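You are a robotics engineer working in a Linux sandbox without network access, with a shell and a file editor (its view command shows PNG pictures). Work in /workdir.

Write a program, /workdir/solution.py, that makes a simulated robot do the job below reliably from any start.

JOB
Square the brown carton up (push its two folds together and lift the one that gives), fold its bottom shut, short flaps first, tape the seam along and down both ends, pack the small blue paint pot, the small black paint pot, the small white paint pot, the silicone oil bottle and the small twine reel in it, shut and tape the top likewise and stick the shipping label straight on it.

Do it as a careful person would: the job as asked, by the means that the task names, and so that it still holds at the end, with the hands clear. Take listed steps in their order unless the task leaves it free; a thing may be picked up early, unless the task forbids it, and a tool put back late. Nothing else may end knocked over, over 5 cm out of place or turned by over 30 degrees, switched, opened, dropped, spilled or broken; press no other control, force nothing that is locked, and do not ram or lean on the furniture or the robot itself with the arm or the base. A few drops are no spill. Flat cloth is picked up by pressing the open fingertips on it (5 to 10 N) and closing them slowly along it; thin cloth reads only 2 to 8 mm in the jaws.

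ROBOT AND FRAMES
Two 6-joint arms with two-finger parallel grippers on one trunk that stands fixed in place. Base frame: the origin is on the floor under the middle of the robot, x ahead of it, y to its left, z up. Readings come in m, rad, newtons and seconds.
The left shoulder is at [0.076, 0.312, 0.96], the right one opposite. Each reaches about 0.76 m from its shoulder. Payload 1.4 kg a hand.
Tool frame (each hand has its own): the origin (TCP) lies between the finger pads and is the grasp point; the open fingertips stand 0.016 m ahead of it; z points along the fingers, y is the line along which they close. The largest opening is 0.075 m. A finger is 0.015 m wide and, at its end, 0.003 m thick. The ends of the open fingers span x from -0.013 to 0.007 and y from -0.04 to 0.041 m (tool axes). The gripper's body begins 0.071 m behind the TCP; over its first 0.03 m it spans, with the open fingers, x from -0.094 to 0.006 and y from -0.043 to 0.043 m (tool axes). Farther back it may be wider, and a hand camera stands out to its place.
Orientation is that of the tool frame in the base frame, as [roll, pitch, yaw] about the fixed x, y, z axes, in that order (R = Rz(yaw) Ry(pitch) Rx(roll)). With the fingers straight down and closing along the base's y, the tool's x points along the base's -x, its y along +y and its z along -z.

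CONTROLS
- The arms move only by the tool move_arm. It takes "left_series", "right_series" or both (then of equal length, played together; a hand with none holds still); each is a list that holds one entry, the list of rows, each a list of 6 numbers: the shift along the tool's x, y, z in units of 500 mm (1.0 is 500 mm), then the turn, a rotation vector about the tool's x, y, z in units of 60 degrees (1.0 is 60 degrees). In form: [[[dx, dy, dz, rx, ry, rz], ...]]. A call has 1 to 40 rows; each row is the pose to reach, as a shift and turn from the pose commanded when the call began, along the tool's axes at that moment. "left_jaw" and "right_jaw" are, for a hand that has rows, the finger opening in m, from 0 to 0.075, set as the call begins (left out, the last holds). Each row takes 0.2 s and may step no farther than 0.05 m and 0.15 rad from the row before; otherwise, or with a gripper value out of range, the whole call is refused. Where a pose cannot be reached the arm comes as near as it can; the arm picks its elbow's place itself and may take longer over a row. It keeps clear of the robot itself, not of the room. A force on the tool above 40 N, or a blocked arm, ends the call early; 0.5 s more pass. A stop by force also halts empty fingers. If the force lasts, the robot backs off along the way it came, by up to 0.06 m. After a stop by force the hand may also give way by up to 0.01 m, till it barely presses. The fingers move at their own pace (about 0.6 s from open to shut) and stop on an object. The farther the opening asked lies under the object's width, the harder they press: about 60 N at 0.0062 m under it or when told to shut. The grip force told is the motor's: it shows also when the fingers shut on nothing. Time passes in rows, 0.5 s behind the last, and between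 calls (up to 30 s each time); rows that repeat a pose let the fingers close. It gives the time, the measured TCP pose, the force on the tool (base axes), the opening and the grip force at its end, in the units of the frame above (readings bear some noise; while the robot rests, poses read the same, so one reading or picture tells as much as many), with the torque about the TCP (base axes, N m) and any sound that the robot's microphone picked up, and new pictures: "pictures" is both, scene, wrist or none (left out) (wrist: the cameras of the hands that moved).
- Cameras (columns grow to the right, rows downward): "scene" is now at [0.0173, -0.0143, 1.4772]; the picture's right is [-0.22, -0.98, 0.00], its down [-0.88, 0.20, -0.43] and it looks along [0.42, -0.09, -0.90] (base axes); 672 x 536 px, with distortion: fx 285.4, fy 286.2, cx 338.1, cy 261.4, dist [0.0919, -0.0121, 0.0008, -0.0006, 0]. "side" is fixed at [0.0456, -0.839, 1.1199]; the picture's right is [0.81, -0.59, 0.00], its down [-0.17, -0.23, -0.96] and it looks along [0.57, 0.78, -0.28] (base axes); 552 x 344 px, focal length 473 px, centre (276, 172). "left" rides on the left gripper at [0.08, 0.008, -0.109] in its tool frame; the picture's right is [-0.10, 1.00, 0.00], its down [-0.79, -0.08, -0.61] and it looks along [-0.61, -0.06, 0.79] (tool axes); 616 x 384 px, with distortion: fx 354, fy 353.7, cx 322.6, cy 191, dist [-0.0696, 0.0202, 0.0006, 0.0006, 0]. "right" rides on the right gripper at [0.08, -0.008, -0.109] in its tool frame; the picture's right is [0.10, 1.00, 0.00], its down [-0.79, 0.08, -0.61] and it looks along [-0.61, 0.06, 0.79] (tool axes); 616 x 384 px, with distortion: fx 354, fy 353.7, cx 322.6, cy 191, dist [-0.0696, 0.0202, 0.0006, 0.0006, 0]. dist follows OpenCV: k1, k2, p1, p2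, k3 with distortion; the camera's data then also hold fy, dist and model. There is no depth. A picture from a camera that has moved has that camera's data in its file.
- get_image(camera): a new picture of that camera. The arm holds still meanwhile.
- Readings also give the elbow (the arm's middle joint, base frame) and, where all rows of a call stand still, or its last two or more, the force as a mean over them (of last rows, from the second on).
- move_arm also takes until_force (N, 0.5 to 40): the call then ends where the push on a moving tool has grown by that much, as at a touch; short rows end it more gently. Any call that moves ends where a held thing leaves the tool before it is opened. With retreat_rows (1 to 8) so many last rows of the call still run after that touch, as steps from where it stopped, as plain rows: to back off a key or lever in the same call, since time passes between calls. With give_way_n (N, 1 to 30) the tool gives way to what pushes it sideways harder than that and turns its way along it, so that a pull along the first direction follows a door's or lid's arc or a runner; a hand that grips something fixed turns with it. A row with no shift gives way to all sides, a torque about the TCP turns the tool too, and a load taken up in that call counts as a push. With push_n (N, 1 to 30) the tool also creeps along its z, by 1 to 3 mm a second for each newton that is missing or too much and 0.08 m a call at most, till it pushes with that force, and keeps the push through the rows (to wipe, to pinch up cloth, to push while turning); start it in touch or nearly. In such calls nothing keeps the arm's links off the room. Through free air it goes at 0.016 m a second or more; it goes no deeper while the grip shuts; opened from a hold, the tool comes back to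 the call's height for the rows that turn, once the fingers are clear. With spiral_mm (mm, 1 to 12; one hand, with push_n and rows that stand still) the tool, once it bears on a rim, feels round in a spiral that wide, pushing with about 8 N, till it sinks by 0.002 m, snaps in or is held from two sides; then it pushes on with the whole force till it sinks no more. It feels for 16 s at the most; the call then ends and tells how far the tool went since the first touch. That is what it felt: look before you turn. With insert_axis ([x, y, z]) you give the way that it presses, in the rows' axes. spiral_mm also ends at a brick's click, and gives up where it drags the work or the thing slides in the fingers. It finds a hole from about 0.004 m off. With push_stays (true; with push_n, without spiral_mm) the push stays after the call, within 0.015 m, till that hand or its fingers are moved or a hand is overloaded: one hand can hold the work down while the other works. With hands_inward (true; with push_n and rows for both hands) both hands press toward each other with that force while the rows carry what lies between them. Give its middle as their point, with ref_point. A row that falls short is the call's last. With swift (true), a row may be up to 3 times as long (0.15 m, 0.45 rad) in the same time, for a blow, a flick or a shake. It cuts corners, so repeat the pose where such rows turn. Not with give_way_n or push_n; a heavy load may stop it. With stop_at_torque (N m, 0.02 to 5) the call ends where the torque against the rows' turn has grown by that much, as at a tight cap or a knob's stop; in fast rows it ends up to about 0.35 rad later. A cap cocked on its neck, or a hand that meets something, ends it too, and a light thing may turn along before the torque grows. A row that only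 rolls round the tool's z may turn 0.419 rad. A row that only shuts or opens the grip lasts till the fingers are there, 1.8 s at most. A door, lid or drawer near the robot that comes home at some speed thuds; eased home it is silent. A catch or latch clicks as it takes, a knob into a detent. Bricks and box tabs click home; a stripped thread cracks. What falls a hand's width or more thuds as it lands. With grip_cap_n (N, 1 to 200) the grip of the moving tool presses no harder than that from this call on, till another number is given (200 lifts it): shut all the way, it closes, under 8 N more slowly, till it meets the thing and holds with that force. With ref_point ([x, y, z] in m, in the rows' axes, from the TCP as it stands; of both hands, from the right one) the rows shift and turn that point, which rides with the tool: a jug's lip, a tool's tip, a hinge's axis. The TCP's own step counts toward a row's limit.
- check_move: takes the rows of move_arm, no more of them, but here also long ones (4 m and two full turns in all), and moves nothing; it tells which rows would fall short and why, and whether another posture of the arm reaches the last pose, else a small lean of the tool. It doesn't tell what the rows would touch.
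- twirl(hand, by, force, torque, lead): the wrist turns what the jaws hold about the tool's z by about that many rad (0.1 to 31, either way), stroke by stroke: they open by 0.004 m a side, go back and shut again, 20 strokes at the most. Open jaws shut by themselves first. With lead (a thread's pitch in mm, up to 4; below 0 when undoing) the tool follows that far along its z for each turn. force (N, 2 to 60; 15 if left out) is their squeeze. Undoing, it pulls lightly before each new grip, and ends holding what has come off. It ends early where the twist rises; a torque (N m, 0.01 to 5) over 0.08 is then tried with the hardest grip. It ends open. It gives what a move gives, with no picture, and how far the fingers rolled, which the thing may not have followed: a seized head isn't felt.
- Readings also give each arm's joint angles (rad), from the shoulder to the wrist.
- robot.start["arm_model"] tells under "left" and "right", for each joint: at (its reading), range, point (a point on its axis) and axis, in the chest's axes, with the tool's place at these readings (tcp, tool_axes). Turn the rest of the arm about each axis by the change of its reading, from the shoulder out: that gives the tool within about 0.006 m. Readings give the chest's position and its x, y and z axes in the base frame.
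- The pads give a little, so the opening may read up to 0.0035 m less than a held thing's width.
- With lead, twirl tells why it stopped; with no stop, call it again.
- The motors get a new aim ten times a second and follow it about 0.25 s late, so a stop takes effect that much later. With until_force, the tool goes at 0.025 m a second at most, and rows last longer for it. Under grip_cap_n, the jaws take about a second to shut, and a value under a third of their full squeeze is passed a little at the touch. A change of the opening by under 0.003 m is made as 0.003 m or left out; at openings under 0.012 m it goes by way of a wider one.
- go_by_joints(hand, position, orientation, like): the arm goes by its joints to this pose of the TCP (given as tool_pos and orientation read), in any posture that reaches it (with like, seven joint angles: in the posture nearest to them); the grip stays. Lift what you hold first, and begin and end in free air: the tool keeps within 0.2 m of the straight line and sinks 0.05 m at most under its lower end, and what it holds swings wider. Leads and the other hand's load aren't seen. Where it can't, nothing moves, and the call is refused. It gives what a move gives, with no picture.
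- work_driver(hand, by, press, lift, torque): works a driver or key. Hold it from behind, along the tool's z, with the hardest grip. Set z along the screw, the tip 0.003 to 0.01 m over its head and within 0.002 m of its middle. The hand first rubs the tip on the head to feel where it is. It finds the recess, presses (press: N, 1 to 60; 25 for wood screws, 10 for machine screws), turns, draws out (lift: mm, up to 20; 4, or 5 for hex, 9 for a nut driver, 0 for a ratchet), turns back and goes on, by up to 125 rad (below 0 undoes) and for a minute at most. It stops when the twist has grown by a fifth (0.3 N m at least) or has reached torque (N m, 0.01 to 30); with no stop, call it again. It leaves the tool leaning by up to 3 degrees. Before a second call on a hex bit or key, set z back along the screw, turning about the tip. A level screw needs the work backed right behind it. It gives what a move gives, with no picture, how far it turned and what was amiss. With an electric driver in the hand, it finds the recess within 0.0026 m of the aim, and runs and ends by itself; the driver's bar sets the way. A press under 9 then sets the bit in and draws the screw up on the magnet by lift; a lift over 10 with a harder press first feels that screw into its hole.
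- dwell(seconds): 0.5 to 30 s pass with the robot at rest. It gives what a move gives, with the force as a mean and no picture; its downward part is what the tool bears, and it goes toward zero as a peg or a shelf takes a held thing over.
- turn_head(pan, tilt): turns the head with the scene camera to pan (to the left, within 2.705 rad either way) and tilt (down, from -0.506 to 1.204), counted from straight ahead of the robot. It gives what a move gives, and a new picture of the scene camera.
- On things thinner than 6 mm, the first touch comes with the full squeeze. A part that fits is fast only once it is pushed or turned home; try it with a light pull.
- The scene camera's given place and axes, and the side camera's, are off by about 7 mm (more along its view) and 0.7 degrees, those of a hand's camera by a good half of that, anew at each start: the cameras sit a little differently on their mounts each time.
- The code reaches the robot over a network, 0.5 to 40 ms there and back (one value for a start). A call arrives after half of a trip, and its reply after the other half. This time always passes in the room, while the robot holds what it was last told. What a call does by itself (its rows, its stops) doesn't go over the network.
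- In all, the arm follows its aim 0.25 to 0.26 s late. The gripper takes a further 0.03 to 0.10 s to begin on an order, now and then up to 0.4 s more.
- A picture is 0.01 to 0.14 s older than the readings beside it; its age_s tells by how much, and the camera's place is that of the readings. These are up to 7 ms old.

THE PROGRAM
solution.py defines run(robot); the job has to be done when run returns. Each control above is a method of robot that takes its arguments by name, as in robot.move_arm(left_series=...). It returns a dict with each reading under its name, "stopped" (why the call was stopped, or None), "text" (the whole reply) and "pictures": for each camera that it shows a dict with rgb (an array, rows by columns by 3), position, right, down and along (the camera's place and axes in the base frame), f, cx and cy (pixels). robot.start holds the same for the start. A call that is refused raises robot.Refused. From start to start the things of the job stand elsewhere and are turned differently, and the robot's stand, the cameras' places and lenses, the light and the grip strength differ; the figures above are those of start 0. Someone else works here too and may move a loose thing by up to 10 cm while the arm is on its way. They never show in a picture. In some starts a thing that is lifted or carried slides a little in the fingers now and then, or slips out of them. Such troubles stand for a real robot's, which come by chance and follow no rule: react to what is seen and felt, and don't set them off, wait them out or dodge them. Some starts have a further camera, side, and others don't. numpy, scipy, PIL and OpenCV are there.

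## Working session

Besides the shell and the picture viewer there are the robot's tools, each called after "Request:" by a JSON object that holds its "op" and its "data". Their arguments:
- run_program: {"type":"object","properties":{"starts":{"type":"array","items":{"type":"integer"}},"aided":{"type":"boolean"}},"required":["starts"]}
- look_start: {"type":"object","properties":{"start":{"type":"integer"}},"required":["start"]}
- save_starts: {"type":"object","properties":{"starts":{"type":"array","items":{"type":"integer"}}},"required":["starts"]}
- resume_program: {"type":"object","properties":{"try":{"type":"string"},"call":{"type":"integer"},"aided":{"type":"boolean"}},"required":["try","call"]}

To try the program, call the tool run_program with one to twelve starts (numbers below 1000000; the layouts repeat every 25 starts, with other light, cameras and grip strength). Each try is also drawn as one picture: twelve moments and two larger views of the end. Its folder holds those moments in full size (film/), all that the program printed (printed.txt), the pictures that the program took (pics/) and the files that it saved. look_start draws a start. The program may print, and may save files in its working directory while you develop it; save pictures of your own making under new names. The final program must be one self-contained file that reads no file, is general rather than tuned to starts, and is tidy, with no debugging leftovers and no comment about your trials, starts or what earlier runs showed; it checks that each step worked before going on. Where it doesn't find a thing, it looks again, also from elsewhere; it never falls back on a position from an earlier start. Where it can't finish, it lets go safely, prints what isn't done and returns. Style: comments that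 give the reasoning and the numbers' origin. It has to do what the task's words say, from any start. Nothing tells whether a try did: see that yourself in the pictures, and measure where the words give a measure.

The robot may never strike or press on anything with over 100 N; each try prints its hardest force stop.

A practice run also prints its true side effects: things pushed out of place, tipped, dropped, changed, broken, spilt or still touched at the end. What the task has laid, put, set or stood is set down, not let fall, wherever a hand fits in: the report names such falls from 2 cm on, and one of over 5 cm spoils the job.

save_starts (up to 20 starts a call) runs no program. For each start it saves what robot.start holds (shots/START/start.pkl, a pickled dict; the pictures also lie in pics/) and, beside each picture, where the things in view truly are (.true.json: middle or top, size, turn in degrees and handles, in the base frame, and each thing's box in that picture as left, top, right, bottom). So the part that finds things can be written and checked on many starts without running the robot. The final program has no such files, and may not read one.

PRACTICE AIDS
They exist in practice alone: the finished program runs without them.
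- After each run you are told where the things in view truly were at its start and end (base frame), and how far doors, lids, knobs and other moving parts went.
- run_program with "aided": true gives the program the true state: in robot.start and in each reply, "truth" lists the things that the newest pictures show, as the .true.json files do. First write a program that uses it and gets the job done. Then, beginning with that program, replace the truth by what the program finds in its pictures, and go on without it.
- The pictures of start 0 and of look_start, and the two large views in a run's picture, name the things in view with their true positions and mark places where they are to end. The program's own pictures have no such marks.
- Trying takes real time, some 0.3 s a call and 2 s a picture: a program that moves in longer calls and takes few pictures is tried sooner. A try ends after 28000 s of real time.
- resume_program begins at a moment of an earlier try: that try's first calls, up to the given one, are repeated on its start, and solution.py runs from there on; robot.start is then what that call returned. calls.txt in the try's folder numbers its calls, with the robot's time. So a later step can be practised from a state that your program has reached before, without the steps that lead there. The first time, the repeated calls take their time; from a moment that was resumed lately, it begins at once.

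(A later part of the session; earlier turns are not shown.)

```bash
cd /workdir && sed -n 830,1229p src/p5_job.py
```

```text
        def holding(place, slant, side):
            return place @ touching(UP * item.height / 2, Ry(slant) @ axes([1, 0, 0], side * UP), PAD)

        def poses(place, way):
            return [moved(holding(place, *way), UP * z) for z in (0, 0.05)]

        # With the camera underneath (side 1) the hand clears the bench up to 55 degrees, else up to 35.
        ways = {arm: arm.choose(((55, 1), (35, -1), (0, 1), (0, -1), (15, -1), (-15, 1)), lambda way: poses(start, way),
                                boxes, ITEM_JAW, cost=lambda way: 0.2 * (way[0] < 35)) for arm in self.rig.arms}
        arm = max(ways, key=lambda arm: ways[arm][1])
        way = ways[arm][0]
        goals = [foot @ frame(R=Rz(arm.heading(foot[:3, 3]) + by)) @ (item.lying if way[0] < 35 else frame())
                 for foot in places for by in range(-60, 61, 20)]
        goal, merit = arm.choose(goals, lambda goal: poses(goal, way), boxes, ITEM_JAW,
                                 cost=lambda goal: self.carrying_cost(start, goal))
        print('   stand', arm.name, way, round(ways[arm][1], 2), goal[:3, 3], round(merit, 2), np.round(arm.chosen, 3))  #dev
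        self.take_item(arm, item, lambda place: holding(place, *way))
        self.set_down(arm, holding(goal, *way))
        self.items[item] = goal
        self.park(arm)

    def relay(self, item):
        """The left hand brings an item to the free place at which the right one takes it best."""
        arm, start = self.left, self.items[item]
        goal = max(self.free_places(), key=lambda foot: sum(self.grasp(hand, item, foot)[1] for hand in self.rig.arms)
                   - self.carrying_cost(start, foot))
        tilts = max(([15], [25], [35]), key=lambda tilts: sum(self.grasp(arm, item, foot, tilts)[1]
                                                              for foot in (start, goal)))
        if VERBOSE: print('   relay', goal[:3, 3], round(self.edge, 3), tilts, [round(self.grasp(hand, item, goal)[1], 2) for hand in self.rig.arms])  #dev
        self.take_item(arm, item, lambda foot: self.grasp(arm, item, foot, tilts)[0])
        self.set_down(arm, self.grasp(arm, item, goal, tilts)[0])
        self.items[item] = goal
        self.park(arm)

    def fetch_item(self, item):
        """Get an item upright into the right hand."""
        picture = self.eye.scene()
        for each in self.items:
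            self.locate_item(each, picture=picture)
        for moves in itertools.count():
            if item.stands(self.items[item]):
                break
            if moves == 3:
                raise Trouble(f'the {item.name} does not stay upright')
            self.stand_item(item)
            self.locate_item(item)
        if self.grasp(self.right, item, self.items[item])[1] < -0.2:
            self.relay(item)
        self.take_item(self.right, item, lambda foot: self.grasp(self.right, item, foot)[0])

    def pack(self, item):
        arm, carton = self.right, self.carton
        if item not in self.items:
            return
        self.place_carton(self.home, 0.035)
        self.fetch_item(item)
        x, y, lean = SLOTS[ITEMS.index(item)]

        def holding(share, z, pitch=0.0):
            """The tool pose with the item's lowest edge z above the floor, that far toward its place."""
            foot = [share * x, np.interp(share, [0, 0.7], [-0.045, y]),
                    2 * CARD + z + item.width / 2 * abs(np.sin(np.radians(share * lean)))]
            return carton.pose @ frame(foot, Rx(pitch) @ Ry(-share * lean) @ Rz(-90)) @ frame(UP * item.grip, PACKING_AIM)

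        def way_in():
            # In between the flaps, then aside while still above what is packed. There the hand
            # stands upright for a while, so that the fingers' backs pass the left flap's edge.
            return [holding(0, 0.195), holding(0, 0.14), holding(0.4, 0.1, 9), holding(0.7, 0.075, 9),
                    holding(0.9, 0.04), holding(1, 0.008), holding(1, -0.001)]

        self.approach(lambda near: self.locate_carton(near, [self.left]) if near else carton.pose,
                      lambda: arm.travel(way_in()[0], self.clutter(item)))
        self.feel_item(arm)
        arm.lead(way_in(), 5)
        trace('in', carton.pose)  #dev
        self.feel_item(arm)
        if arm.pose[2, 3] > way_in()[-1][2, 3] + 0.018:
            raise Trouble(f"the {item.name} does not come down on the carton's floor")
        self.let_go_item(arm, item.held + 0.014)
        del self.items[item]
        arm.go(*way_in()[-3::-1], step=0.02)
        self.park()

    # ----- The label -----

    def take_label(self):
        """Pinch the end that stands out from the feeder, and peel the label off upward."""
        arm = self.left

        def locate(near):
            self.feeder = self.track('label', feeder, self.feeder, range(-30, 31, 15)).pose
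            return self.feeder

        def pinch(x, z=0.0):
            # The free end curls up by as much as 20 mm.
            return self.feeder @ frame([x, 0, 0.01 + z], aim(0, 78, 90))

        self.approach(locate, lambda: arm.travel(pinch(-0.12, 0.025), self.clutter(), 0.055))
        # The fingertips take 7 mm of it, and more after a miss; the feeder begins 17 mm before them.
        depth = -0.061 + 0.004 * min(self.misses, 3)
        arm.lead([pinch(x) for x in (-0.1, -0.1, -0.075, depth, depth)])
        trace('at', self.feeder)  #dev
        arm.grip(0, FULL_GRIP)
        arm.go(pinch(depth - 0.005, 0.02), pinch(-0.09, 0.045), pinch(-0.15, 0.085), step=0.01)
        trace('peeled', self.feeder)  #dev
        picture = self.eye.scene()
        far_end = app(self.feeder, cuboid(np.arange(0.03, 0.055, 0.005), np.arange(-0.03, 0.031, 0.005), [0]))
        print('   on feeder', picture.at(picture.layer('white'), picture.project(far_end)).mean().round(2))  #dev
        if picture.at(picture.layer('white'), picture.project(far_end)).mean() > 0.4:
            raise Trouble('the label is still on its feeder')
        arm.load = Load([0, 0, 0.07, 0.05], 0.01)

    def stick_label(self):
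        """The left hand lays it along the seam; the right fingertips hold it, then dab it down."""
        left, right, carton = self.left, self.right, self.carton

        def laying(y, z):
            return touching(carton.point(LABEL_ASIDE, y, CARD + z), carton.aim(-90, 70, 90))

        def dabbing(y, z):
            return touching(carton.point(LABEL_ASIDE, y, CARD + z), carton.aim(90, 15))

        def dab(y):
            right.lead([dabbing(y, 0.018)])
            right.go(dabbing(y, 0), push=-7 * UP, step=0.01)

        if not left.load.weight:
            self.place_carton(self.home)
            self.take_label()
        self.approach(lambda near: self.locate_carton(near, [right]),
                      lambda: left.travel(laying(0.04, 0.11), self.clutter()))
        # Its free end hangs down, touches first and sticks; the hand gives way as the rest comes down.
        left.lead([laying(y, z) for y, z in ((0.03, 0.08), (0.03, 0.06), (0.036, 0.04), (0.04, 0.025), (0.04, 0.015))], 5)
        trace('laid', carton.pose)  #dev
        right.travel(dabbing(-0.035, 0.04), self.clutter(), 0.035)
        dab(-0.035)
        trace('held', carton.pose)  #dev
        left.load = Load()
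        left.grip(0.006)
        left.go(*[laying(0.04 + out, 0.015 + out / 5) for out in (0.015, 0.03, 0.06)], step=0.005)
        left.go(laying(0.14, 0.08))
        self.park(left)
        for y in (-0.035, -0.012, 0.012, 0.035):
            if y > -0.03:
                dab(y)
            right.go(dabbing(y, 0.025))
        self.park()
        trace('end', carton.pose)  #dev

    def check_label(self):
        top = self.locate_carton() @ frame([LABEL_ASIDE, 0, UPRIGHT + CARD], Rz(90))
        off = inv(top) @ self.find('label', label, top, (0.06, 0.06), (-20, 0, 20)).pose
        print('   label', (off[:2, 3] * 1000).round(), round(yaw_of(off), 1))  #dev
        if abs(yaw_of(off)) > 8 or abs(off[0, 3]) > HALF_LENGTH - 0.057 or abs(off[1, 3]) > 0.02:
            raise Trouble('the label does not lie straight on the top')

    # ----- Turning the shut carton -----

    def wring(self, goal, by):
        """Squeeze two facing walls, bring the carton to the goal's place and turn it clockwise.

        The squeeze runs from the left hand to the right one. They reach from where it points ahead
        to where it points to the right, so one stroke turns the carton by about a quarter.
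        """
        left, right, carton = self.left, self.right, self.carton

        def hands(place, heading, out=0.0, up=0.0):
            half = (HALF_WIDTH, HALF_LENGTH)[quarters % 2]
            M = frame(place + UP * (carton.rim - 0.03 + up), Rz(heading))
            # The fingertips stand 8 mm to either side, so that the squeeze helps the turn.
            aside = 0.008 * np.clip(by / 30, -1, 1)
            near, far = app(M, [[-half - 0.004 - out, 0.015 + aside, 0], [half + 0.006 + out, 0.015 - aside, 0.01]])
            # Upright, the right hand can follow a quarter turn; leaning, both stay clear of open flaps.
            if by > 45:
                # The left one faces the near wall more squarely, as far as the trunk leaves it room.
                share, swing = np.interp(heading, [-100, 30], [0, 1]), np.interp(place[0], [0.43, 0.46], [0, 8])
                return (touching(near, aim(-68 + swing * share, 52 + 10 * share, 90)),
                        touching(far, aim(heading, 0), HEEL))
            return touching(near, aim(-68, 48, -90)), touching(far, aim(50, 45, 90))

        def start():
            return carton.pose[:3, 3], yaw_of(carton.pose @ frame(R=Rz(-90 * quarters)))

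        def hover():
            # The left hand has the narrower way, so it goes first.
            left.travel(hands(*start(), 0.035)[0], self.clutter(), 0)
            right.travel(hands(*start(), 0.028, 0.05)[1], self.clutter(), 0)

        quarters = round((yaw_of(carton.pose) - by / 2 + (45 if by > 45 else 80)) / 90)
        self.approach(self.locate_carton, hover)
        (place, heading), end = start(), goal[:3, 3]
        self.rig.lead([hands(place, heading, out) for out in (0.028, 0.015)])
        # First along the squeeze, which cannot slip; the carton turns a tenth less than the hands.
        line = Rz(heading)[:, 0]
        halfway = place + line * (line @ (end - place))
        way = [(place, heading)] + [(halfway + (end - halfway) * share, heading - 1.1 * by * share)
                                    for share in np.linspace(0, 1, 2 + int(abs(by) / 10))]
        targets = {left: [], right: []}
        for place, heading in way:
            for arm, pose, part in zip(self.rig.arms, hands(place, heading), (TIP, HEEL)):
                targets[arm].append(arm.target(pose, -5 * arm.side * Rz(heading)[:, 0], part))
        self.rig.play(targets, 0.013)
        trace('wrung', goal)  #dev
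        carton.pose = frame(end, Rz(-by) @ carton.pose[:3, :3])
        away = [hands(end, heading, out, up) for out, up in ((0, 0), (0.025, 0), (0.03, 0.06))]
        self.rig.play({arm: [arm.target(pair[k]) for pair in away] for k, arm in enumerate(self.rig.arms)}, 0.02)

    def drag(self, goal):
        """Draw the carton by its upright right flap, and turn it by up to 30 degrees."""
        arm, carton = self.right, self.carton
        end = frame(goal[:3, 3], Rz(np.clip(wrapped(yaw_of(inv(carton.pose) @ goal), 180), -30, 30)) @ carton.pose[:3, :3])

        def pinching(way, place, up=0.0):
            flap = place @ inv(carton.pose) @ carton.flap(RIGHT, carton.flaps[RIGHT])
            return frame(app(flap, [0, 0, FLAP - 0.018 + up]), flap[:3, :3] @ Rx(way[0]) @ aim(0, 0, way[1]))

        way = arm.choose(itertools.product(range(-50, 51, 10), (-90, 90)),
                         lambda way: [pinching(way, carton.pose, up) for up in (0, 0.06)],
                         carton.plates(carton.pose, carton.square, *carton.flaps)[:3 * RIGHT], 0.06,
                         cost=lambda way: abs(way[0]) / 1000 - arm.choose([end], lambda end: [pinching(way, end)])[1])[0]
        if VERBOSE: print('   drag', way, np.round(arm.chosen, 3))  #dev
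        self.hover_over(arm, lambda: pinching(way, carton.pose, 0.02), 0.06)
        arm.lead([pinching(way, carton.pose, up) for up in (0.025, 0)], 4)
        if not 0.001 < arm.grip(0, FULL_GRIP) < 0.006:
            raise Trouble('the fingers missed the flap')
        arm.go(pinching(way, end), step=0.015)
        arm.lead([pinching(way, end)], 4)
        arm.grip(0.06)
        arm.go(pinching(way, end, 0.06), step=0.02)
        carton.pose = end

    def place_carton(self, goal, near_enough=0.022):
        for strokes in itertools.count():
            self.locate_carton()
            carton = self.carton
            by = (yaw_of(carton.pose) - yaw_of(goal) + 45) % 360 - 45
            # The same tolerance holds for the middle and for what the turn does 0.15 m from it.
            if max(apart(carton.pose, goal), 0.15 * np.radians(abs(by))) < near_enough:
                return
            if strokes == 5:
                raise Trouble('the carton does not get to its place')
            # Till a short flap braces it, the carton shears when it is squeezed. Nearer than 0.4 m,
            # it leaves the left hand no room before the trunk.
            if carton.flaps.max() < 70 and (carton.rim == BOTTOM_UP or carton.pose[0, 3] < 0.4):
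                self.drag(goal)
            else:
                # Across the robot's view the carton is longer, and the left hand needs room before it.
                farther = max(0.015, 0.45 - goal[0, 3]) if by > 110 else 0
                self.wring(moved(goal, [farther, 0, 0]), by if by < 110 else 93)
            self.park()

    def turn_round(self):
        self.place_carton(self.home @ frame(R=Rz(180)))
        self.carton.pose = self.carton.pose @ frame(R=Rz(180))

    def lay_down(self):
        """Tip the carton over its far edge on to its side, between the fingertips of both hands."""
        carton, arms = self.carton, self.rig.arms
        self.place_carton(self.home)
        # Where that edge is and how far the carton is tipped. The fingertips cannot bear its whole
        # weight, so the edge stays on the bench. It is drawn near first, or it would end out of reach.
        way = ((HALF_WIDTH, 0), (0.06, 10), (0.03, 18), (0.005, 25), (0.005, 38), (0.005, 52), (0.005, 66),
               (0.003, 76), (-0.025, 88))

        def poses(arm, lean, out=0.0):
            heading, pitch, roll = lean
            # On the wall, 32 mm from its near edge and 30 mm from its lower one. The hands turn half as far.
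            pinch = [-0.123, -arm.side * (HALF_LENGTH + 0.004 + out), 0.108]
            return [touching(app(carton.pose, Ry(angle) @ pinch + [x, 0, -0.003]),
                             carton.pose[:3, :3] @ Ry(pitch + angle / 2) @ aim(heading, 90, roll)) for x, angle in way]

        def lean(arm):
            # The hand stays out of the carton's swing. The right one meets the wall at a slant, with
            # one corner of a fingertip, about which the carton can turn without walking off.
            swing = block(carton.pose, 0.34, 2 * HALF_LENGTH, 0.3)
            leans = (((40, 45, 50), (10, 20), (0, 30)) if arm is self.right else
                     (range(-65, -39, 5), (10, 20, 30), range(-90, 91, 30)))
            return arm.choose(itertools.product(*leans),
                              lambda lean: poses(arm, lean)[::2] + poses(arm, lean, 0.035)[:1],
                              [BENCH, swing, *self.clutter('carton')], behind=-0.025,
                              cost=lambda lean: (lean[0] + lean[1]) / 400)[0]

        leans = {arm: lean(arm) for arm in arms}
        print('   flip', *leans.values(), np.round(self.left.chosen, 3), np.round(self.right.chosen, 3))  #dev

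        def hover():
            for arm in arms:
                arm.travel(poses(arm, leans[arm], 0.035)[0], self.clutter(), 0)

        self.approach(self.locate_carton, hover)
        self.rig.lead([[poses(arm, leans[arm], out)[0] for arm in arms] for out in (0.035, 0.015, 0.005)])
        across, ahead = carton.pose[:3, 1], {arm: ZERO for arm in arms}
        for pair in zip(*[poses(arm, leans[arm]) for arm in arms]):
            # 9 N of squeeze still let it turn between the fingertips.
            self.rig.play({arm: [arm.target(moved(pose, ahead[arm]), 9 * arm.side * across)]
                           for arm, pose in zip(arms, pair)}, 0.013)
            # The joints' friction keeps a hand up to 25 mm behind; it is led by that, but not pressed down.
            for arm, pose in zip(arms, pair):
                miss = app(arm.pose, TIP) - app(pose, TIP)
                ahead[arm] = (ahead[arm] - miss + across * (across @ miss)).clip([-0.02, -0.02, -0.012], 0.025)
            trace('flip', carton.pose)  #dev
        self.rig.play({arm: [arm.target(moved(poses(arm, leans[arm], out)[-1], UP * up))
                             for out, up in ((0, 0), (0.035, 0), (0.035, 0.03))] for arm in arms}, 0.015)

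    def turn_over(self):
        self.far_flaps, self.turning = SHUT, True
        if self.carton is not None and self.carton.rim == BOTTOM_UP:
            self.lay_down()
            self.see_which_way_up()
        if self.carton is None:
            self.stand_up()
            self.see_which_way_up()
        if self.carton is None or self.carton.rim != UPRIGHT:
            raise Trouble('the carton has not come upright')
        self.turning = False

    def steps(self):
        def shut(end):
            return [(f'fold the {end} flaps', self.fold_flaps),
                    (f'tape the first half of the {end} seam', self.tape_half),
                    (f'turn the carton round for the rest of the {end} seam', self.turn_round),
                    (f'tape the second half of the {end} seam', self.tape_half)]

        return [('find the things', self.survey), ('make room', self.make_room),
                ('square the carton up', self.square_up), ('stand it up', self.set_up),
                *shut('bottom'), ('turn the carton over', self.turn_over),
                *[(f'pack the {item.name}', lambda item=item: self.pack(item)) for item in ITEMS],
                *shut('top'), ('stick the label on', self.stick_label),
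                ('get the label straight', self.check_label), ('put the tape gun back', self.put_gun_back)]

    # ----- When a step does not come off -----

    def back_off(self, arm):
        """Take the strain off a hand, and draw it away from what it works on."""
        self.rig.play({arm: [arm.angles + arm.give(arm.angles)]})
        if arm.load.weight:
            arm.go(moved(arm.pose, UP * np.clip(TABLE + 0.25 - arm.pose[2, 3], 0.02, 0.2)), step=0.02)
        elif apart(arm.pose, PARKED[arm.name]) > 0.06:
            if arm.squeeze > 0.7 and arm.opening > 0.001:
                arm.grip(min(arm.opening + 0.025, 0.075))
            arm.go(moved(arm.pose @ frame([0, 0, -0.04]), UP * 0.02), step=0.015)

    def let_go(self):
        """Bring the hands clear, and set down the gun or an item that they still hold."""
        def put_away(arm):
            if arm is self.right and self.grip is not None:
                if arm.opening > HANDLE[0]:
                    self.put_gun(self.gun)
                arm.load, self.grip = Load(), None
            elif self.in_hand and arm.load.weight:
                if arm.opening > self.in_hand.held / 2:
                    self.set_down(arm, self.taken_at)
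                arm.load, self.in_hand = Load(), None

        for move, arm in itertools.product((self.back_off, put_away, self.park), (self.right, self.left)):
            try:
                move(arm)
            except Trouble as why:
                print(f'While letting go: {why}.')

    def take_stock(self):
        """After a mishap the carton may stand or lie in another way than is thought."""
        if self.edge is None:
            return
        self.park()
        if self.turning:
            self.see_which_way_up()
        elif self.carton is None:
            self.see_open_carton()
        if self.carton is not None:
            self.see_flaps()

    def attempt(self, name, step):
        """Each step begins by looking at how things are, so it can simply be done again."""
        for self.misses in range(TRIES):
            try:
                if self.misses:
                    self.take_stock()
                step()
                return True
            except Trouble as why:
                print(f'Could not {name}: {why}.')
                print('FAILED', D.n, [f'{f.name}:{f.lineno}' for f in traceback.extract_tb(why.__traceback__)][1:])  #dev
                if not RETRY: return False  #dev
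                self.let_go()
        return False


def run(robot):
    job = Job(robot)
    steps = job.steps()
    for done, (name, step) in enumerate(steps):
        if not job.attempt(name, step):
            left_over = steps[done:-1]
            if job.gun_rest is not None and not job.attempt(*steps[-1]):
                left_over.append(steps[-1])
            print('Not done: ' + '; '.join(name for name, _ in left_over) + '.')
            return
    print('The job is done.')
```

```bash
cd /workdir && cat src/p2_picture.py && cat src/dev.py
```

```text
from p1_arm import *  #dev

# ---------------------------------------------------------------------------------------------
# Pictures
#
# A thing is modelled as a list of parts, each the corners of a convex solid and a colour; later
# parts cover earlier ones. A part whose colour is None may look anyhow; with 'thing' it only has to
# stand out from the bench and the mat. A thing is found by sliding its drawing over the picture, and
# measured by fitting the drawing's outlines to the colour edges.
# ---------------------------------------------------------------------------------------------

# Colours are told by (log red/green, log green/blue, log brightness), less the bench's values in
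# the same camera. That takes out the camera's colour cast and the light; shade only changes the last.
CARD_TINT = np.array([0.09, 0.115])


def ramp(value, none, full):
    return ((value - none) / (full - none)).clip(0, 1).astype(np.float32)


def card_share(rg, gb, light):
    brown = (rg * CARD_TINT[0] + gb * CARD_TINT[1]) / (CARD_TINT @ CARD_TINT)
    aside = (rg * CARD_TINT[1] - gb * CARD_TINT[0]) / (CARD_TINT @ CARD_TINT)
    return ramp(brown, 0.19, 0.81) * ramp(np.abs(aside) / (0.25 + 0.2 * np.abs(brown)), 2, 1)


def band(value, low, high, soft):
    return ramp(value, low - soft, low) * ramp(value, high + soft, high)


# Typical tones: red (0.9, 0), tape (0.3, 0.55), yellow (0.1, 1.1), blue (-0.4, -0.9) or under glare
# (-0.15, -0.45), white and black (-0.1, -0.2), the mat (-0.22, -0.3). Each ramp lies halfway to the
# colours next to it.
COLOURS = {
    'card': card_share,
    'bench': lambda rg, gb, light: band(rg, -0.025, 0.05, 0.03) * band(gb, -0.04, 0.07, 0.04),
    'buff': lambda rg, gb, light: band(rg, -0.03, 0.15, 0.15) * band(gb, 0.03, 0.2, 0.2),
    'red': lambda rg, gb, light: ramp(rg, 0.3, 0.65) * ramp(gb, 0.45, 0.2),
    'tape': lambda rg, gb, light: band(rg, 0.18, 0.45, 0.12) * ramp(gb, 0.17, 0.4),
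    'yellow': lambda rg, gb, light: ramp(rg, 0.45, 0.3) * ramp(gb, 0.2, 0.7),
    'blue': lambda rg, gb, light: np.maximum(ramp(gb, -0.4, -0.68), ramp(gb - rg, -0.18, -0.28) * ramp(gb, -0.3, -0.4)),
    'mat': lambda rg, gb, light: band(rg, -0.36, -0.17, 0.07) * band(gb, -0.45, -0.2, 0.12) * ramp(light, -0.1, -0.4),
    'white': lambda rg, gb, light: (band(rg, -0.14, -0.03, 0.07) * ramp(gb, -0.05, -0.13)
                                    * ramp(light, -0.55, 0.0)),
    'black': lambda rg, gb, light: (band(rg, -0.17, 0.0, 0.08) * band(gb, -0.35, -0.08, 0.15)
                                    * ramp(light, -0.6, -1.1)),
    'thing': lambda *tones: 1 - np.maximum(COLOURS['bench'](*tones), COLOURS['mat'](*tones)),
}


class Picture:
    """A picture without distortion, with its camera's pose and what is hidden in it."""

    def __init__(self, shot):
        self.focal = np.array([shot['f'], shot.get('fy', shot['f'])])
        self.centre = np.array([shot['cx'], shot['cy']])
        self.told = self.pose = frame(shot['position'], axes(shot['along'], shot['right']))
        rgb = np.asarray(shot['rgb'], np.uint8)
        self.shape = rows, columns = rgb.shape[:2]
        lens = np.r_[np.c_[np.diag(self.focal), self.centre], [UP]]
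        u, v = cv2.initUndistortRectifyMap(lens, np.array(shot.get('dist', [0] * 5), float), None, lens,
                                           (columns, rows), cv2.CV_32FC1)
        rgb = cv2.remap(rgb, u, v, cv2.INTER_CUBIC, borderMode=cv2.BORDER_REPLICATE)
        self.rgb = rgb  #dev
        self.hidden = (u < 2) | (v < 2) | (u > columns - 3) | (v > rows - 3)
        self.hidden[[0, -1]] = self.hidden[:, [0, -1]] = True
        logs = np.log(cv2.GaussianBlur(rgb.astype(np.float32), (0, 0), 0.6) + 4)
        self.tones = np.dstack([logs[..., :2] - logs[..., 1:], logs.mean(2)])
        self.bench, self.layers = ZERO, {}

    def layer(self, colour):
        """For each pixel how much of it has this colour, from 0 to 1."""
        if colour not in self.layers:
            self.layers[colour] = COLOURS[colour](*np.moveaxis(self.tones - self.bench, 2, 0))
        return self.layers[colour]

    def project(self, points, pose=None):
        seen = app(inv(self.pose if pose is None else pose), points)
        return self.centre + self.focal * seen[..., :2] / seen[..., 2:].clip(0.01)

    def scale(self, parts):
        """Pixels to the metre at the parts."""
        middle = np.concatenate([points for points, _ in parts]).mean(0)
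        return self.focal[0] / np.linalg.norm(middle - self.pose[:3, 3])

    @staticmethod
    def at(image, pixels):
        """The image's values at these (column, row) places, interpolated."""
        return map_coordinates(image, [pixels[..., 1], pixels[..., 0]], float, order=1, mode='nearest')

    def draw(self, solids):
        """For each pixel the number of the last solid that covers it, counted from 1."""
        canvas = np.zeros(self.shape, np.uint8)
        for number, points in enumerate(solids, 1):
            hull = cv2.convexHull((self.project(points).clip(-4000, 4000) * 16).astype(np.int32))
            cv2.fillConvexPoly(canvas, hull, number, shift=4)
        return canvas

    def masks(self, parts):
        """For each colour the pixels in which the parts show it, and the pixels that tell nothing."""
        outlined = any(colour == 'thing' for _, colour in parts)
        if outlined:
            # Such a thing may lie any way round, so its nearer parts are drawn last.
            parts = sorted(parts, key=lambda part: -np.linalg.norm(part[0].mean(0) - self.pose[:3, 3]))
        canvas = self.draw([points for points, _ in parts])
        colours = ['background'] + [colour for _, colour in parts]
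        masks = {colour: np.array([c == colour for c in colours])[canvas] for colour in colours[1:]}
        unknown = masks.pop('thing' if outlined else None, np.zeros(self.shape, bool))
        if outlined:
            masks['thing'] = canvas > 0
        return masks, unknown

    def hide(self, solids):
        self.hidden |= self.draw(solids) > 0

    def tones_at(self, points):
        """The tones at those of the points that are in view and well lit."""
        pixels = self.project(points)
        pixels = pixels[self.at(self.hidden, pixels) == 0].round().astype(int)
        tones = self.tones[pixels[:, 1], pixels[:, 0]]
        return tones[tones[:, 2] > 4.3]

    def best_shift(self, parts, shifts):
        """Of these shifts of the parts, the one that covers most of their colours, and its score.

        A rim round the parts counts against them where their colours go on beyond the outline.
        """
        masks, unknown = self.masks(parts)
        masks = {colour: mask.astype(np.uint8) for colour, mask in masks.items() if mask.any()}
        if not masks:
            return shifts[0], 0.0
        rims = {colour: (cv2.dilate(mask, np.ones((11, 11))) - mask) * ~unknown for colour, mask in masks.items()}
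        x, y, width, height = cv2.boundingRect(sum(masks.values()) + sum(rims.values()))
        middle = np.concatenate([points for points, _ in parts]).mean(0)
        places = self.project(middle + shifts) - self.project(middle) + [x + width // 2, y + height // 2]
        scores = np.zeros(len(shifts))
        for colour, mask in masks.items():
            kernel = (mask / mask.sum() - 0.7 * rims[colour] / (rims[colour].sum() + 1))[y:y + height, x:x + width]
            seen = np.where(self.hidden, np.float32(0.25), self.layer(colour))
            scores += self.at(cv2.filter2D(seen, -1, kernel, borderType=cv2.BORDER_CONSTANT), places)
        return shifts[scores.argmax()], scores.max() / len(masks)

    def edges(self, parts, reach):
        """Pairs points on the parts' outlines with the colour edges within reach (m) of them.

        Returns the points as weights on the parts' corners, the outline's normals, the edges'
        pixels, and how many points were in view.
        """
        corners = np.concatenate([points for points, _ in parts])
        pixels, (masks, unknown) = self.project(corners), self.masks(parts)
        reach = int(np.clip(reach * self.scale(parts), 3, 50))
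        width = max(2, reach // 4)
        offsets = np.arange(-reach - width, reach + width + 1)
        found, in_view, first = [(np.zeros((0, len(corners))), np.zeros((0, 2)), np.zeros((0, 2)))], 0, 0
        drawn = {colour: cv2.GaussianBlur(mask.astype(np.float32), (0, 0), 1) for colour, mask in masks.items()}
        for points, colour in parts:
            hull = cv2.convexHull(pixels[first:first + len(points)].astype(np.float32), returnPoints=False)
            begin, end = first + hull[:, 0], first + np.roll(hull[:, 0], -1)
            first += len(points)
            if colour is None:
                continue
            # One point to about 6 mm of outline.
            counts = np.ceil(np.linalg.norm(corners[end] - corners[begin], axis=1) / 0.006).astype(int)
            along = np.concatenate([(np.arange(n) + 0.5) / n for n in counts])[:, None]
            begin, end = np.repeat(begin, counts), np.repeat(end, counts)
            weights = np.eye(len(corners))[begin] * (1 - along) + np.eye(len(corners))[end] * along
            spots, normals = self.project(weights @ corners), (pixels[end] - pixels[begin])[:, ::-1] * [1, -1]
            normals /= np.linalg.norm(normals, axis=1, keepdims=True) + 1e-9
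            inside, on, outside = (self.at(drawn[colour], spots + k * normals) for k in (-2, 0, 2))
            hidden = self.hidden if colour == 'thing' else self.hidden | unknown
            free = (inside - outside > 0.6) & (on < 0.85) & (self.at(hidden, spots + 3 * normals) == 0)
            free &= self.at(hidden, spots - 2 * normals) == 0
            if not free.any():
                continue
            weights, spots, normals = weights[free], spots[free], normals[free]
            in_view += len(spots)
            lines = spots[:, None] + normals[:, None] * offsets[:, None]
            step = np.array([[1.0] * width + [0.0] + [-1.0] * width]) / width
            drop = cv2.filter2D(self.at(self.layer(colour), lines), -1, step)
            drop *= cv2.filter2D(self.at(self.hidden, lines), -1, np.ones_like(step)) < 0.5
            # Of two edges the nearer one is preferred; a parabola gives the place between pixels.
            drop = (drop * (1 - 0.3 * (offsets / reach) ** 2))[:, width:-width]
            peak = drop.argmax(1).clip(1, 2 * reach - 1)
            before, top, after = (drop[np.arange(len(peak)), peak + k] for k in (-1, 0, 1))
            good = (top > 0.4) & (np.minimum(before, after) > 0) & (np.maximum(before, after) <= top)
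            shift = peak - reach + 0.5 * (before - after) / np.minimum(before - 2 * top + after, -1e-6)
            found.append((weights[good], normals[good], (spots + normals * shift[:, None])[good]))
        return [np.concatenate(column) for column in zip(*found)] + [in_view]


def fit(pictures, model, spread, reaches, cameras=None):
    """Fits model(x), a list of parts, to the pictures, with x held near 0 by its spread.

    With cameras(x) the pictures' poses are fitted too. Returns x, its standard deviations, and
    the share of the visible outline that has an edge within 2 pixels or 2 mm.
    """
    spread = np.asarray(spread, float)
    x = np.zeros(len(spread))

    def poses(x):
        return cameras(x) if cameras else [picture.pose for picture in pictures]

    def errors(x):
        corners = np.concatenate([points for points, _ in model(x)])
        return np.concatenate([((picture.project(weights @ corners, pose) - pixels) * normals).sum(1)
                               for picture, pose, (weights, normals, pixels, _)
                               in zip(pictures, poses(x), edges)])

    for reach in reaches:
        edges = [picture.edges(model(x), reach) for picture in pictures]
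        # Errors beyond a fifth of the reach count less and less.
        tolerance = np.concatenate([np.full(len(found[0]), np.clip(reach * picture.scale(model(x)) / 5, 0.8, 10))
                                    for picture, found in zip(pictures, edges)])
        for _ in range(3):
            error = errors(x)
            slopes = np.array([(errors(x + d) - error) * 1e3 for d in np.diag(spread * 1e-3)]).T
            weighted = slopes.T * 0.25 / tolerance ** 2 / (1 + (error / tolerance) ** 2) ** 2
            doubt = np.linalg.inv(weighted @ slopes + np.eye(len(x)))
            x = x - spread * (doubt @ (weighted @ error + x / spread))
        for picture, pose in zip(pictures, poses(x)):
            picture.pose = pose
    near = max(2, 0.002 * min(picture.scale(model(x)) for picture in pictures))
    in_view = sum(found[3] for found in edges)
    return x, spread * np.sqrt(np.diag(doubt)), (np.abs(errors(x)) < near).sum() / max(in_view, 8)


def bench_tones(pictures, on_card=None):
    """The bench's tones in one camera's pictures.

    They lie a known step from the carton's, which are read at the points on_card. Without such
    points they are the commonest tones that have that brown beside them.
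    """
    places = np.mgrid[0.38:0.7:0.006, -0.7:0.4:0.006].reshape(2, -1).T
    tones = np.concatenate([picture.tones_at(np.c_[places, np.full(len(places), TABLE)]) for picture in pictures])
    if on_card is None:
        bins = np.arange(-0.15, 0.6, 0.005)
        count = cv2.GaussianBlur(np.histogram2d(tones[:, 0], tones[:, 1], [bins, bins])[0], (0, 0), 2.5)
        i, j = (CARD_TINT / 0.005).round().astype(int)
        both = count[:-i, :-j] + np.minimum(count[i:, j:], 2 * count[:-i, :-j])
        tint = bins[list(np.unravel_index(both.argmax(), both.shape))] + 0.0025
    else:
        tint = np.median(np.concatenate([picture.tones_at(on_card) for picture in pictures]), axis=0)[:2] - CARD_TINT
    near = np.linalg.norm(tones[:, :2] - tint, axis=1) < 0.04
    return np.median(tones[near], axis=0) if near.any() else ZERO
import sys,os,glob,pickle,traceback,time as _time
np.set_printoptions(precision=3,suppress=True,linewidth=220)
class D: n=0; truth={}; new={}; job=None; t=0; k=0; reply={}; pic=0
_call=Rig.call
def call(self,control,**a):
    D.n+=1; r=_call(self,control,**a); D.t=r.get('time',D.t); D.reply=r
    if control in('get_image','turn_head'): D.new={t['name']:t for t in r.get('truth') or []}; D.truth.update(D.new)
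    for k in r:
        if k.startswith(('left hand','right hand')): print('    SHORT',D.n,k,str(r[k])[:200])
    if r.get('heard') and not set(str(r['heard']).replace(',',' ').split())<= {'rip'} and VERBOSE: print('    heard',D.n,r['heard'])
    return r
Rig.call=call
def overlay(p,parts,out=200,zoom=1.5):
    uv=p.project(np.concatenate([a for a,_ in parts])).clip(-200,900); u,v=(uv.min(0)+uv.max(0))/2; k=out/max(np.ptp(uv,axis=0).max()*zoom,50)
    A=np.array([[k,0,out/2-k*u],[0,k,out/2-k*v]]); rgb=p.rgb[:,:,::-1].copy(); rgb[p.hidden]=rgb[p.hidden]//2+np.uint8([60,0,0]); im=cv2.warpAffine(rgb,A,(out,out),flags=cv2.INTER_CUBIC)
    for P,c in parts: cv2.polylines(im,[cv2.convexHull(((p.project(P)*k+A[:,2]).clip(-4000,4000)*16).astype(np.int32))],1,(0,255,0) if c else (255,0,255),1,16,4)
    return im
def keep(p,parts,tag):
    D.k+=1; im=overlay(p,parts,260); cv2.putText(im,f'{D.n} {tag}',(2,12),0,0.4,(0,255,255)); cv2.imwrite(f'o{D.n:04d}_{D.k:03d}.jpg',im)
def flaps():
    return ' '.join(f"{n.split()[2][0]}{n.split()[3][0]}={v['now']:.0f}" for n,v in sorted(D.new.items(),key=lambda x:x[0].split()[::-1]) if 'now' in v and abs(v['now'])>1 and n.split()[2:]not in(['back','wall'],['right','wall']))
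def check(what,seen,p,model):
    M=seen.pose; e=''; t=D.new
    try:
        if 'carton' in what:
            c=D.job.carton
            if c is None: v=t['brown carton']; e=((M[:2,3]-v['centre'][:2])*1000).round(),round(wrapped(yaw_of(M)-v['yaw']-90,180))
            else:
                P={n.split()[2]:np.array(v['pivot']) for n,v in t.items() if n.endswith('flap')}; a,b=('left','right') if 'left' in P and 'right' in P else ('front','back'); e=((M[:3,3]-(P[a]+P[b])/2)[:2]*1000).round()
        elif 'gun' in what: v=t['red tape gun']; e=((M[:3,3]-v['handles'][0])*1000).round(),round(wrapped(yaw_of(M)-v['yaw'],180))
        elif 'label' in what: v=t['shipping label']; e=((M[:3,3]-v['centre'])*1000).round(),round(wrapped(yaw_of(M)-v['yaw']-90,180))
        else: v=[x for n,x in t.items() if what in n][0]; e=((app(M,UP*0.03)[:2]-v['centre'][:2])*1000).round(),v['tilt'],*(['lying',round(np.degrees(np.arctan2(M[1,2],M[0,2]))),v['yaw']] if M[2,2]<0.5 else [])
    except (KeyError,IndexError): pass
    print(f'   {D.n} {"see" if seen.clear else "SURE" if seen.sure else "UNSURE"} {what}',M[:2,3],round(yaw_of(M)),*([seen.shape.round()] if len(seen.shape) else []),f'{seen.share:.2f} {seen.score:.2f} {seen.doubt[:2].max()*1000:.1f}','e',*(e if isinstance(e,tuple) else [e]),flaps() if 'carton' in what else '')
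    keep(p,model(M,*seen.shape),what)
    if not seen.clear or KEEP: p.layers={}; pickle.dump((p.__dict__,what,M,seen.shape,t),open(f'see{D.n:04d}_{D.k:03d}.pkl','wb'))
def check_held(x,share,pics,G,G0):
    v=D.truth.get('red tape gun'); print(f'   {D.n} held',(x[:3]*1000).round(),np.degrees(x[3:]).round(1),round(share,2),'roller moved',((app(G,ROLLER)-app(G0,ROLLER))*1000).round(),v and ('e',((G[:3,3]-v['handles'][0])*1000).round(),((app(G,[0.093,0.019,0])-v['centre'])*1000).round()))
    for p in pics: keep(p,gun(G),'held')
def trace(tag,C,look=True):
    if not VERBOSE: return
    j=D.job; s=''
    for a in j.rig.arms:
        if apart(a.pose,PARKED[a.name])>0.1: s+=f' {a.name[0]} {(app(inv(C)@a.pose,TIP)*1000).round()} o{a.opening*1000:.0f} F{np.round(D.reply.get(a.name+"_ft_force",ZERO))}'
    if look and VERBOSE>1:
        try: j.rig.call('get_image',camera='side')
        except Trouble: j.rig.call('get_image',camera='scene')
        s+=' '+flaps(); v=D.new.get('brown carton')
        if v and not('pack' in D.name or 'label' in D.name): s+=f" c{np.round(v['centre'],3)} t{v.get('tilt')}" 
    for n,v in D.new.items():
        if VERBOSE>1 and look and ('label' in n and 'label' in D.name or D.name[9:] in n and 'pack' in D.name): s+=f" {n[-3:]} {(app(inv(C),v['centre'])*1000).round()} t{v.get('tilt')} y{round(wrapped(v.get('yaw',0)-yaw_of(C),180))}"
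    print(f'    {D.n} {tag}{s}')
def pack_(o):
    if isinstance(o,Item): return ('Item',ITEMS.index(o))
    if isinstance(o,(Rig,Eye,Arm)): return ('skip',)
    if isinstance(o,dict): return ('dict',[(pack_(k),pack_(v)) for k,v in o.items()])
    if isinstance(o,list): return ('list',[pack_(v) for v in o])
    if type(o).__name__ in('Standing','Load'): return ('obj',type(o).__name__,pack_(o.__dict__))
    return ('v',o)
def unpack_(o):
    if o[0]=='Item': return ITEMS[o[1]]
    if o[0]=='dict': return {unpack_(k):unpack_(v) for k,v in o[1] if v[0]!='skip'}
    if o[0]=='list': return [unpack_(v) for v in o[1]]
    if o[0]=='obj': x=object.__new__(globals()[o[1]]); x.__dict__.update(unpack_(o[2])); return x
    return o[1]
def parts_(j): return [j,j.left,j.right,j.eye]
def save_ck(j):
    pickle.dump(dict(t=D.t,n=D.n,i=D.i,name=D.name,tool=list(j.right.reading[:3,3])+list(j.left.reading[:3,3]),state=[pack_(o.__dict__) for o in parts_(j)]),open(f'ck{D.n:04d}.pkl','wb'))
_place=Job.place_carton
def place_carton(self,*a):
    if getattr(D,'name',0): save_ck(self); print('   ck',D.n)
    return _place(self,*a)
Job.place_carton=place_carton
def run(robot):
    sys.stdout=open('out.txt','w',buffering=1); t=robot.start['time']; first=0; t0=_time.time()
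    if t>0:
        for f in sorted(glob.glob('/workdir/runs/*/ck*.pkl'))[::-1]:
            c=pickle.load(open(f,'rb'))
            if abs(c['t']-t)<0.3 and np.allclose(c['tool'],robot.start['right_tool_pos']+robot.start['left_tool_pos'],atol=0.0005): break
        else:
            if not BASE: print('NO CHECKPOINT'); return
            f=glob.glob('/workdir/runs/'+BASE)[0]; c=pickle.load(open(f,'rb')); c['loose']=1
        start=robot.start
        robot.start=dict(robot.start,pictures=pickle.load(open('/workdir/shots/0/start.pkl','rb'))['pictures'])
    j=D.job=Job(robot)
    if t>0:
        for o,s in zip(parts_(j),c['state']): o.__dict__.update(unpack_(s))
        names=[n for n,_ in j.steps()]; first=names.index(c['name']) if c['name'] in names else c['i']; D.n=c['n']; D.t=t; print('resumed',f)
        if 'loose' in c:
            j.eye.head=None
            for a in j.rig.arms: a.read(start); j.rig.order_anew(a,a.reading)
    for i,(name,step) in enumerate(j.steps()):
        if i<first: continue
        print(f'== {D.n} t{D.t:.0f} ({_time.time()-t0:.0f}s) {name}')
        D.i,D.name=i,name
        if i: save_ck(j)
        if STOP and name in STOP: break
        try:
            if not j.attempt(name,step): print('GAVE UP'); break
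        except Exception: print(traceback.format_exc()); break
    else: print(f'== {D.n} t{D.t:.0f} ({_time.time()-t0:.0f}s) DONE')
_send=Rig.send
def send(self,rows,jaw,options):
    r=_send(self,rows,jaw,options)
    for a,Q in rows.items():
        T=Posture(a.side,Q[-1]).tools[0]; d=apart(T,a.reading); e=Q[-1]-angles_for(a.side,a.reading)[0]
        if d>0.1 or r and 'blocked' in r: print(f'    DEV {D.n} {a.name} {d*1000:.0f}mm {np.degrees(np.linalg.norm(turn_between(T,a.reading))):.0f}deg',e.round(2),len(Q),'STOP' if r else '')
    return r
Rig.send=send
def trace_gun(tag):
    if VERBOSE<2: return
    j=D.job; j.rig.call('get_image',camera='scene'); v=D.new.get('red tape gun')
    if not v: j.rig.call('get_image',camera='right'); v=D.new.get('red tape gun')
    if v and tag in('hanging','swung','touched','down'):
        d=j.right.pose[:3,:3].T@(np.array(v['centre'])-v['handles'][0]); print('   gun',D.n,tag,v['handles'][0],v['centre'],'r',round(np.degrees(np.arctan2(d[0],d[2]))),'tcp',j.right.pose[:3,3],'o',round(j.right.opening*1000,1),'N',j.right.squeeze)
    elif v:
        G=inv(j.right.pose@inv(j.grip)); a,b=app(G,v['handles'][0]),app(G,v['centre']); print('   gun',D.n,tag,(a*1000).round(),(b*1000).round(),'droop',round(np.degrees(np.arctan2(a[2]-b[2],0.093)),1),'o',round(j.right.opening*1000,1),'N',j.right.squeeze,'t',round(D.t))
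def true_cant(tag):
    if not CANTS: return
    j=D.job; j.rig.call('get_image',camera='scene'); v=D.new.get('red tape gun')
    if not v: j.rig.call('get_image',camera='right'); v=D.new.get('red tape gun')
    if v:
        d=j.carton.pose[:3,:3].T@(np.array(v['centre'])-v['handles'][0]); print('   cant',D.n,tag,round(np.degrees(np.arctan2(-d[0],-d[2])),1),(d*1000).round(),'read',round(np.degrees(np.arcsin(-(j.carton.pose[:3,:3].T@(j.right.pose@inv(j.grip))[:3,0])[0])),1),np.round(j.right.angles,2))

if LIE:
    def lie_steps(self):
        def lay(item,by,arm):
            arm=getattr(self,arm); self.park(); self.locate_item(item); foot=self.items[item]; places=self.free_places()
            def holding(place,slant,side): return place @ touching(UP * item.height / 2, Ry(slant) @ axes([1, 0, 0], side * UP), PAD)
            way=(55,1); boxes=self.clutter(item)
            h=arm.choose(range(0,360,15),lambda h:[moved(holding(frame(foot[:3,3],Rz(h)),*way),UP*z) for z in (0,0.05)],boxes,ITEM_JAW)[0]
            goal,m=arm.choose([f@frame(R=Rz(by))@item.lying for f in places],lambda g:[moved(holding(g,*way),UP*z) for z in (0,0.05)],boxes,ITEM_JAW,cost=lambda g:self.carrying_cost(foot,g)); print('lay',h,goal[:3,3],m)
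            self.take_item(arm,item,lambda f:holding(frame(f[:3,3],Rz(h)),*way)); self.set_down(arm,holding(goal,*way)); self.park()
        def topple(item,by):
            arm=self.left; self.park(); foot=self.locate_item(item)[:3,3]; d=Rz(by)[:,0]
            R=aim(arm.heading(foot),15); P=lambda s,z=0:touching(foot+d*s+UP*(item.height-0.008+z),R)
            arm.travel(P(-0.04,0.04),self.clutter(),0); arm.lead([P(-0.04,0.01),P(-0.04),P(-0.02),P(0),P(0.02),P(0.03)],4); arm.go(P(0.03,0.06)); self.park()
        def stand(item):
            self.park(); self.locate_item(item)
            for k in range(3):
                if item.stands(self.items[item]): break
                self.stand_item(item); self.locate_item(item)
            self.take_item(self.left,item,lambda foot:self.grasp(self.left,item,foot)[0]); self.set_down(self.left,self.taken_at); self.park(); self.locate_item(item)
        r=[('x',0)]*2+[('square the carton up',lambda:0)]
        for k,by in LIE: r+=[(f'topple {k} {by}',lambda k=k,by=by:topple(ITEMS[k],by)),(f'stand {k}',lambda k=k:stand(ITEMS[k]))]
        return r
    Job.steps=lie_steps
```

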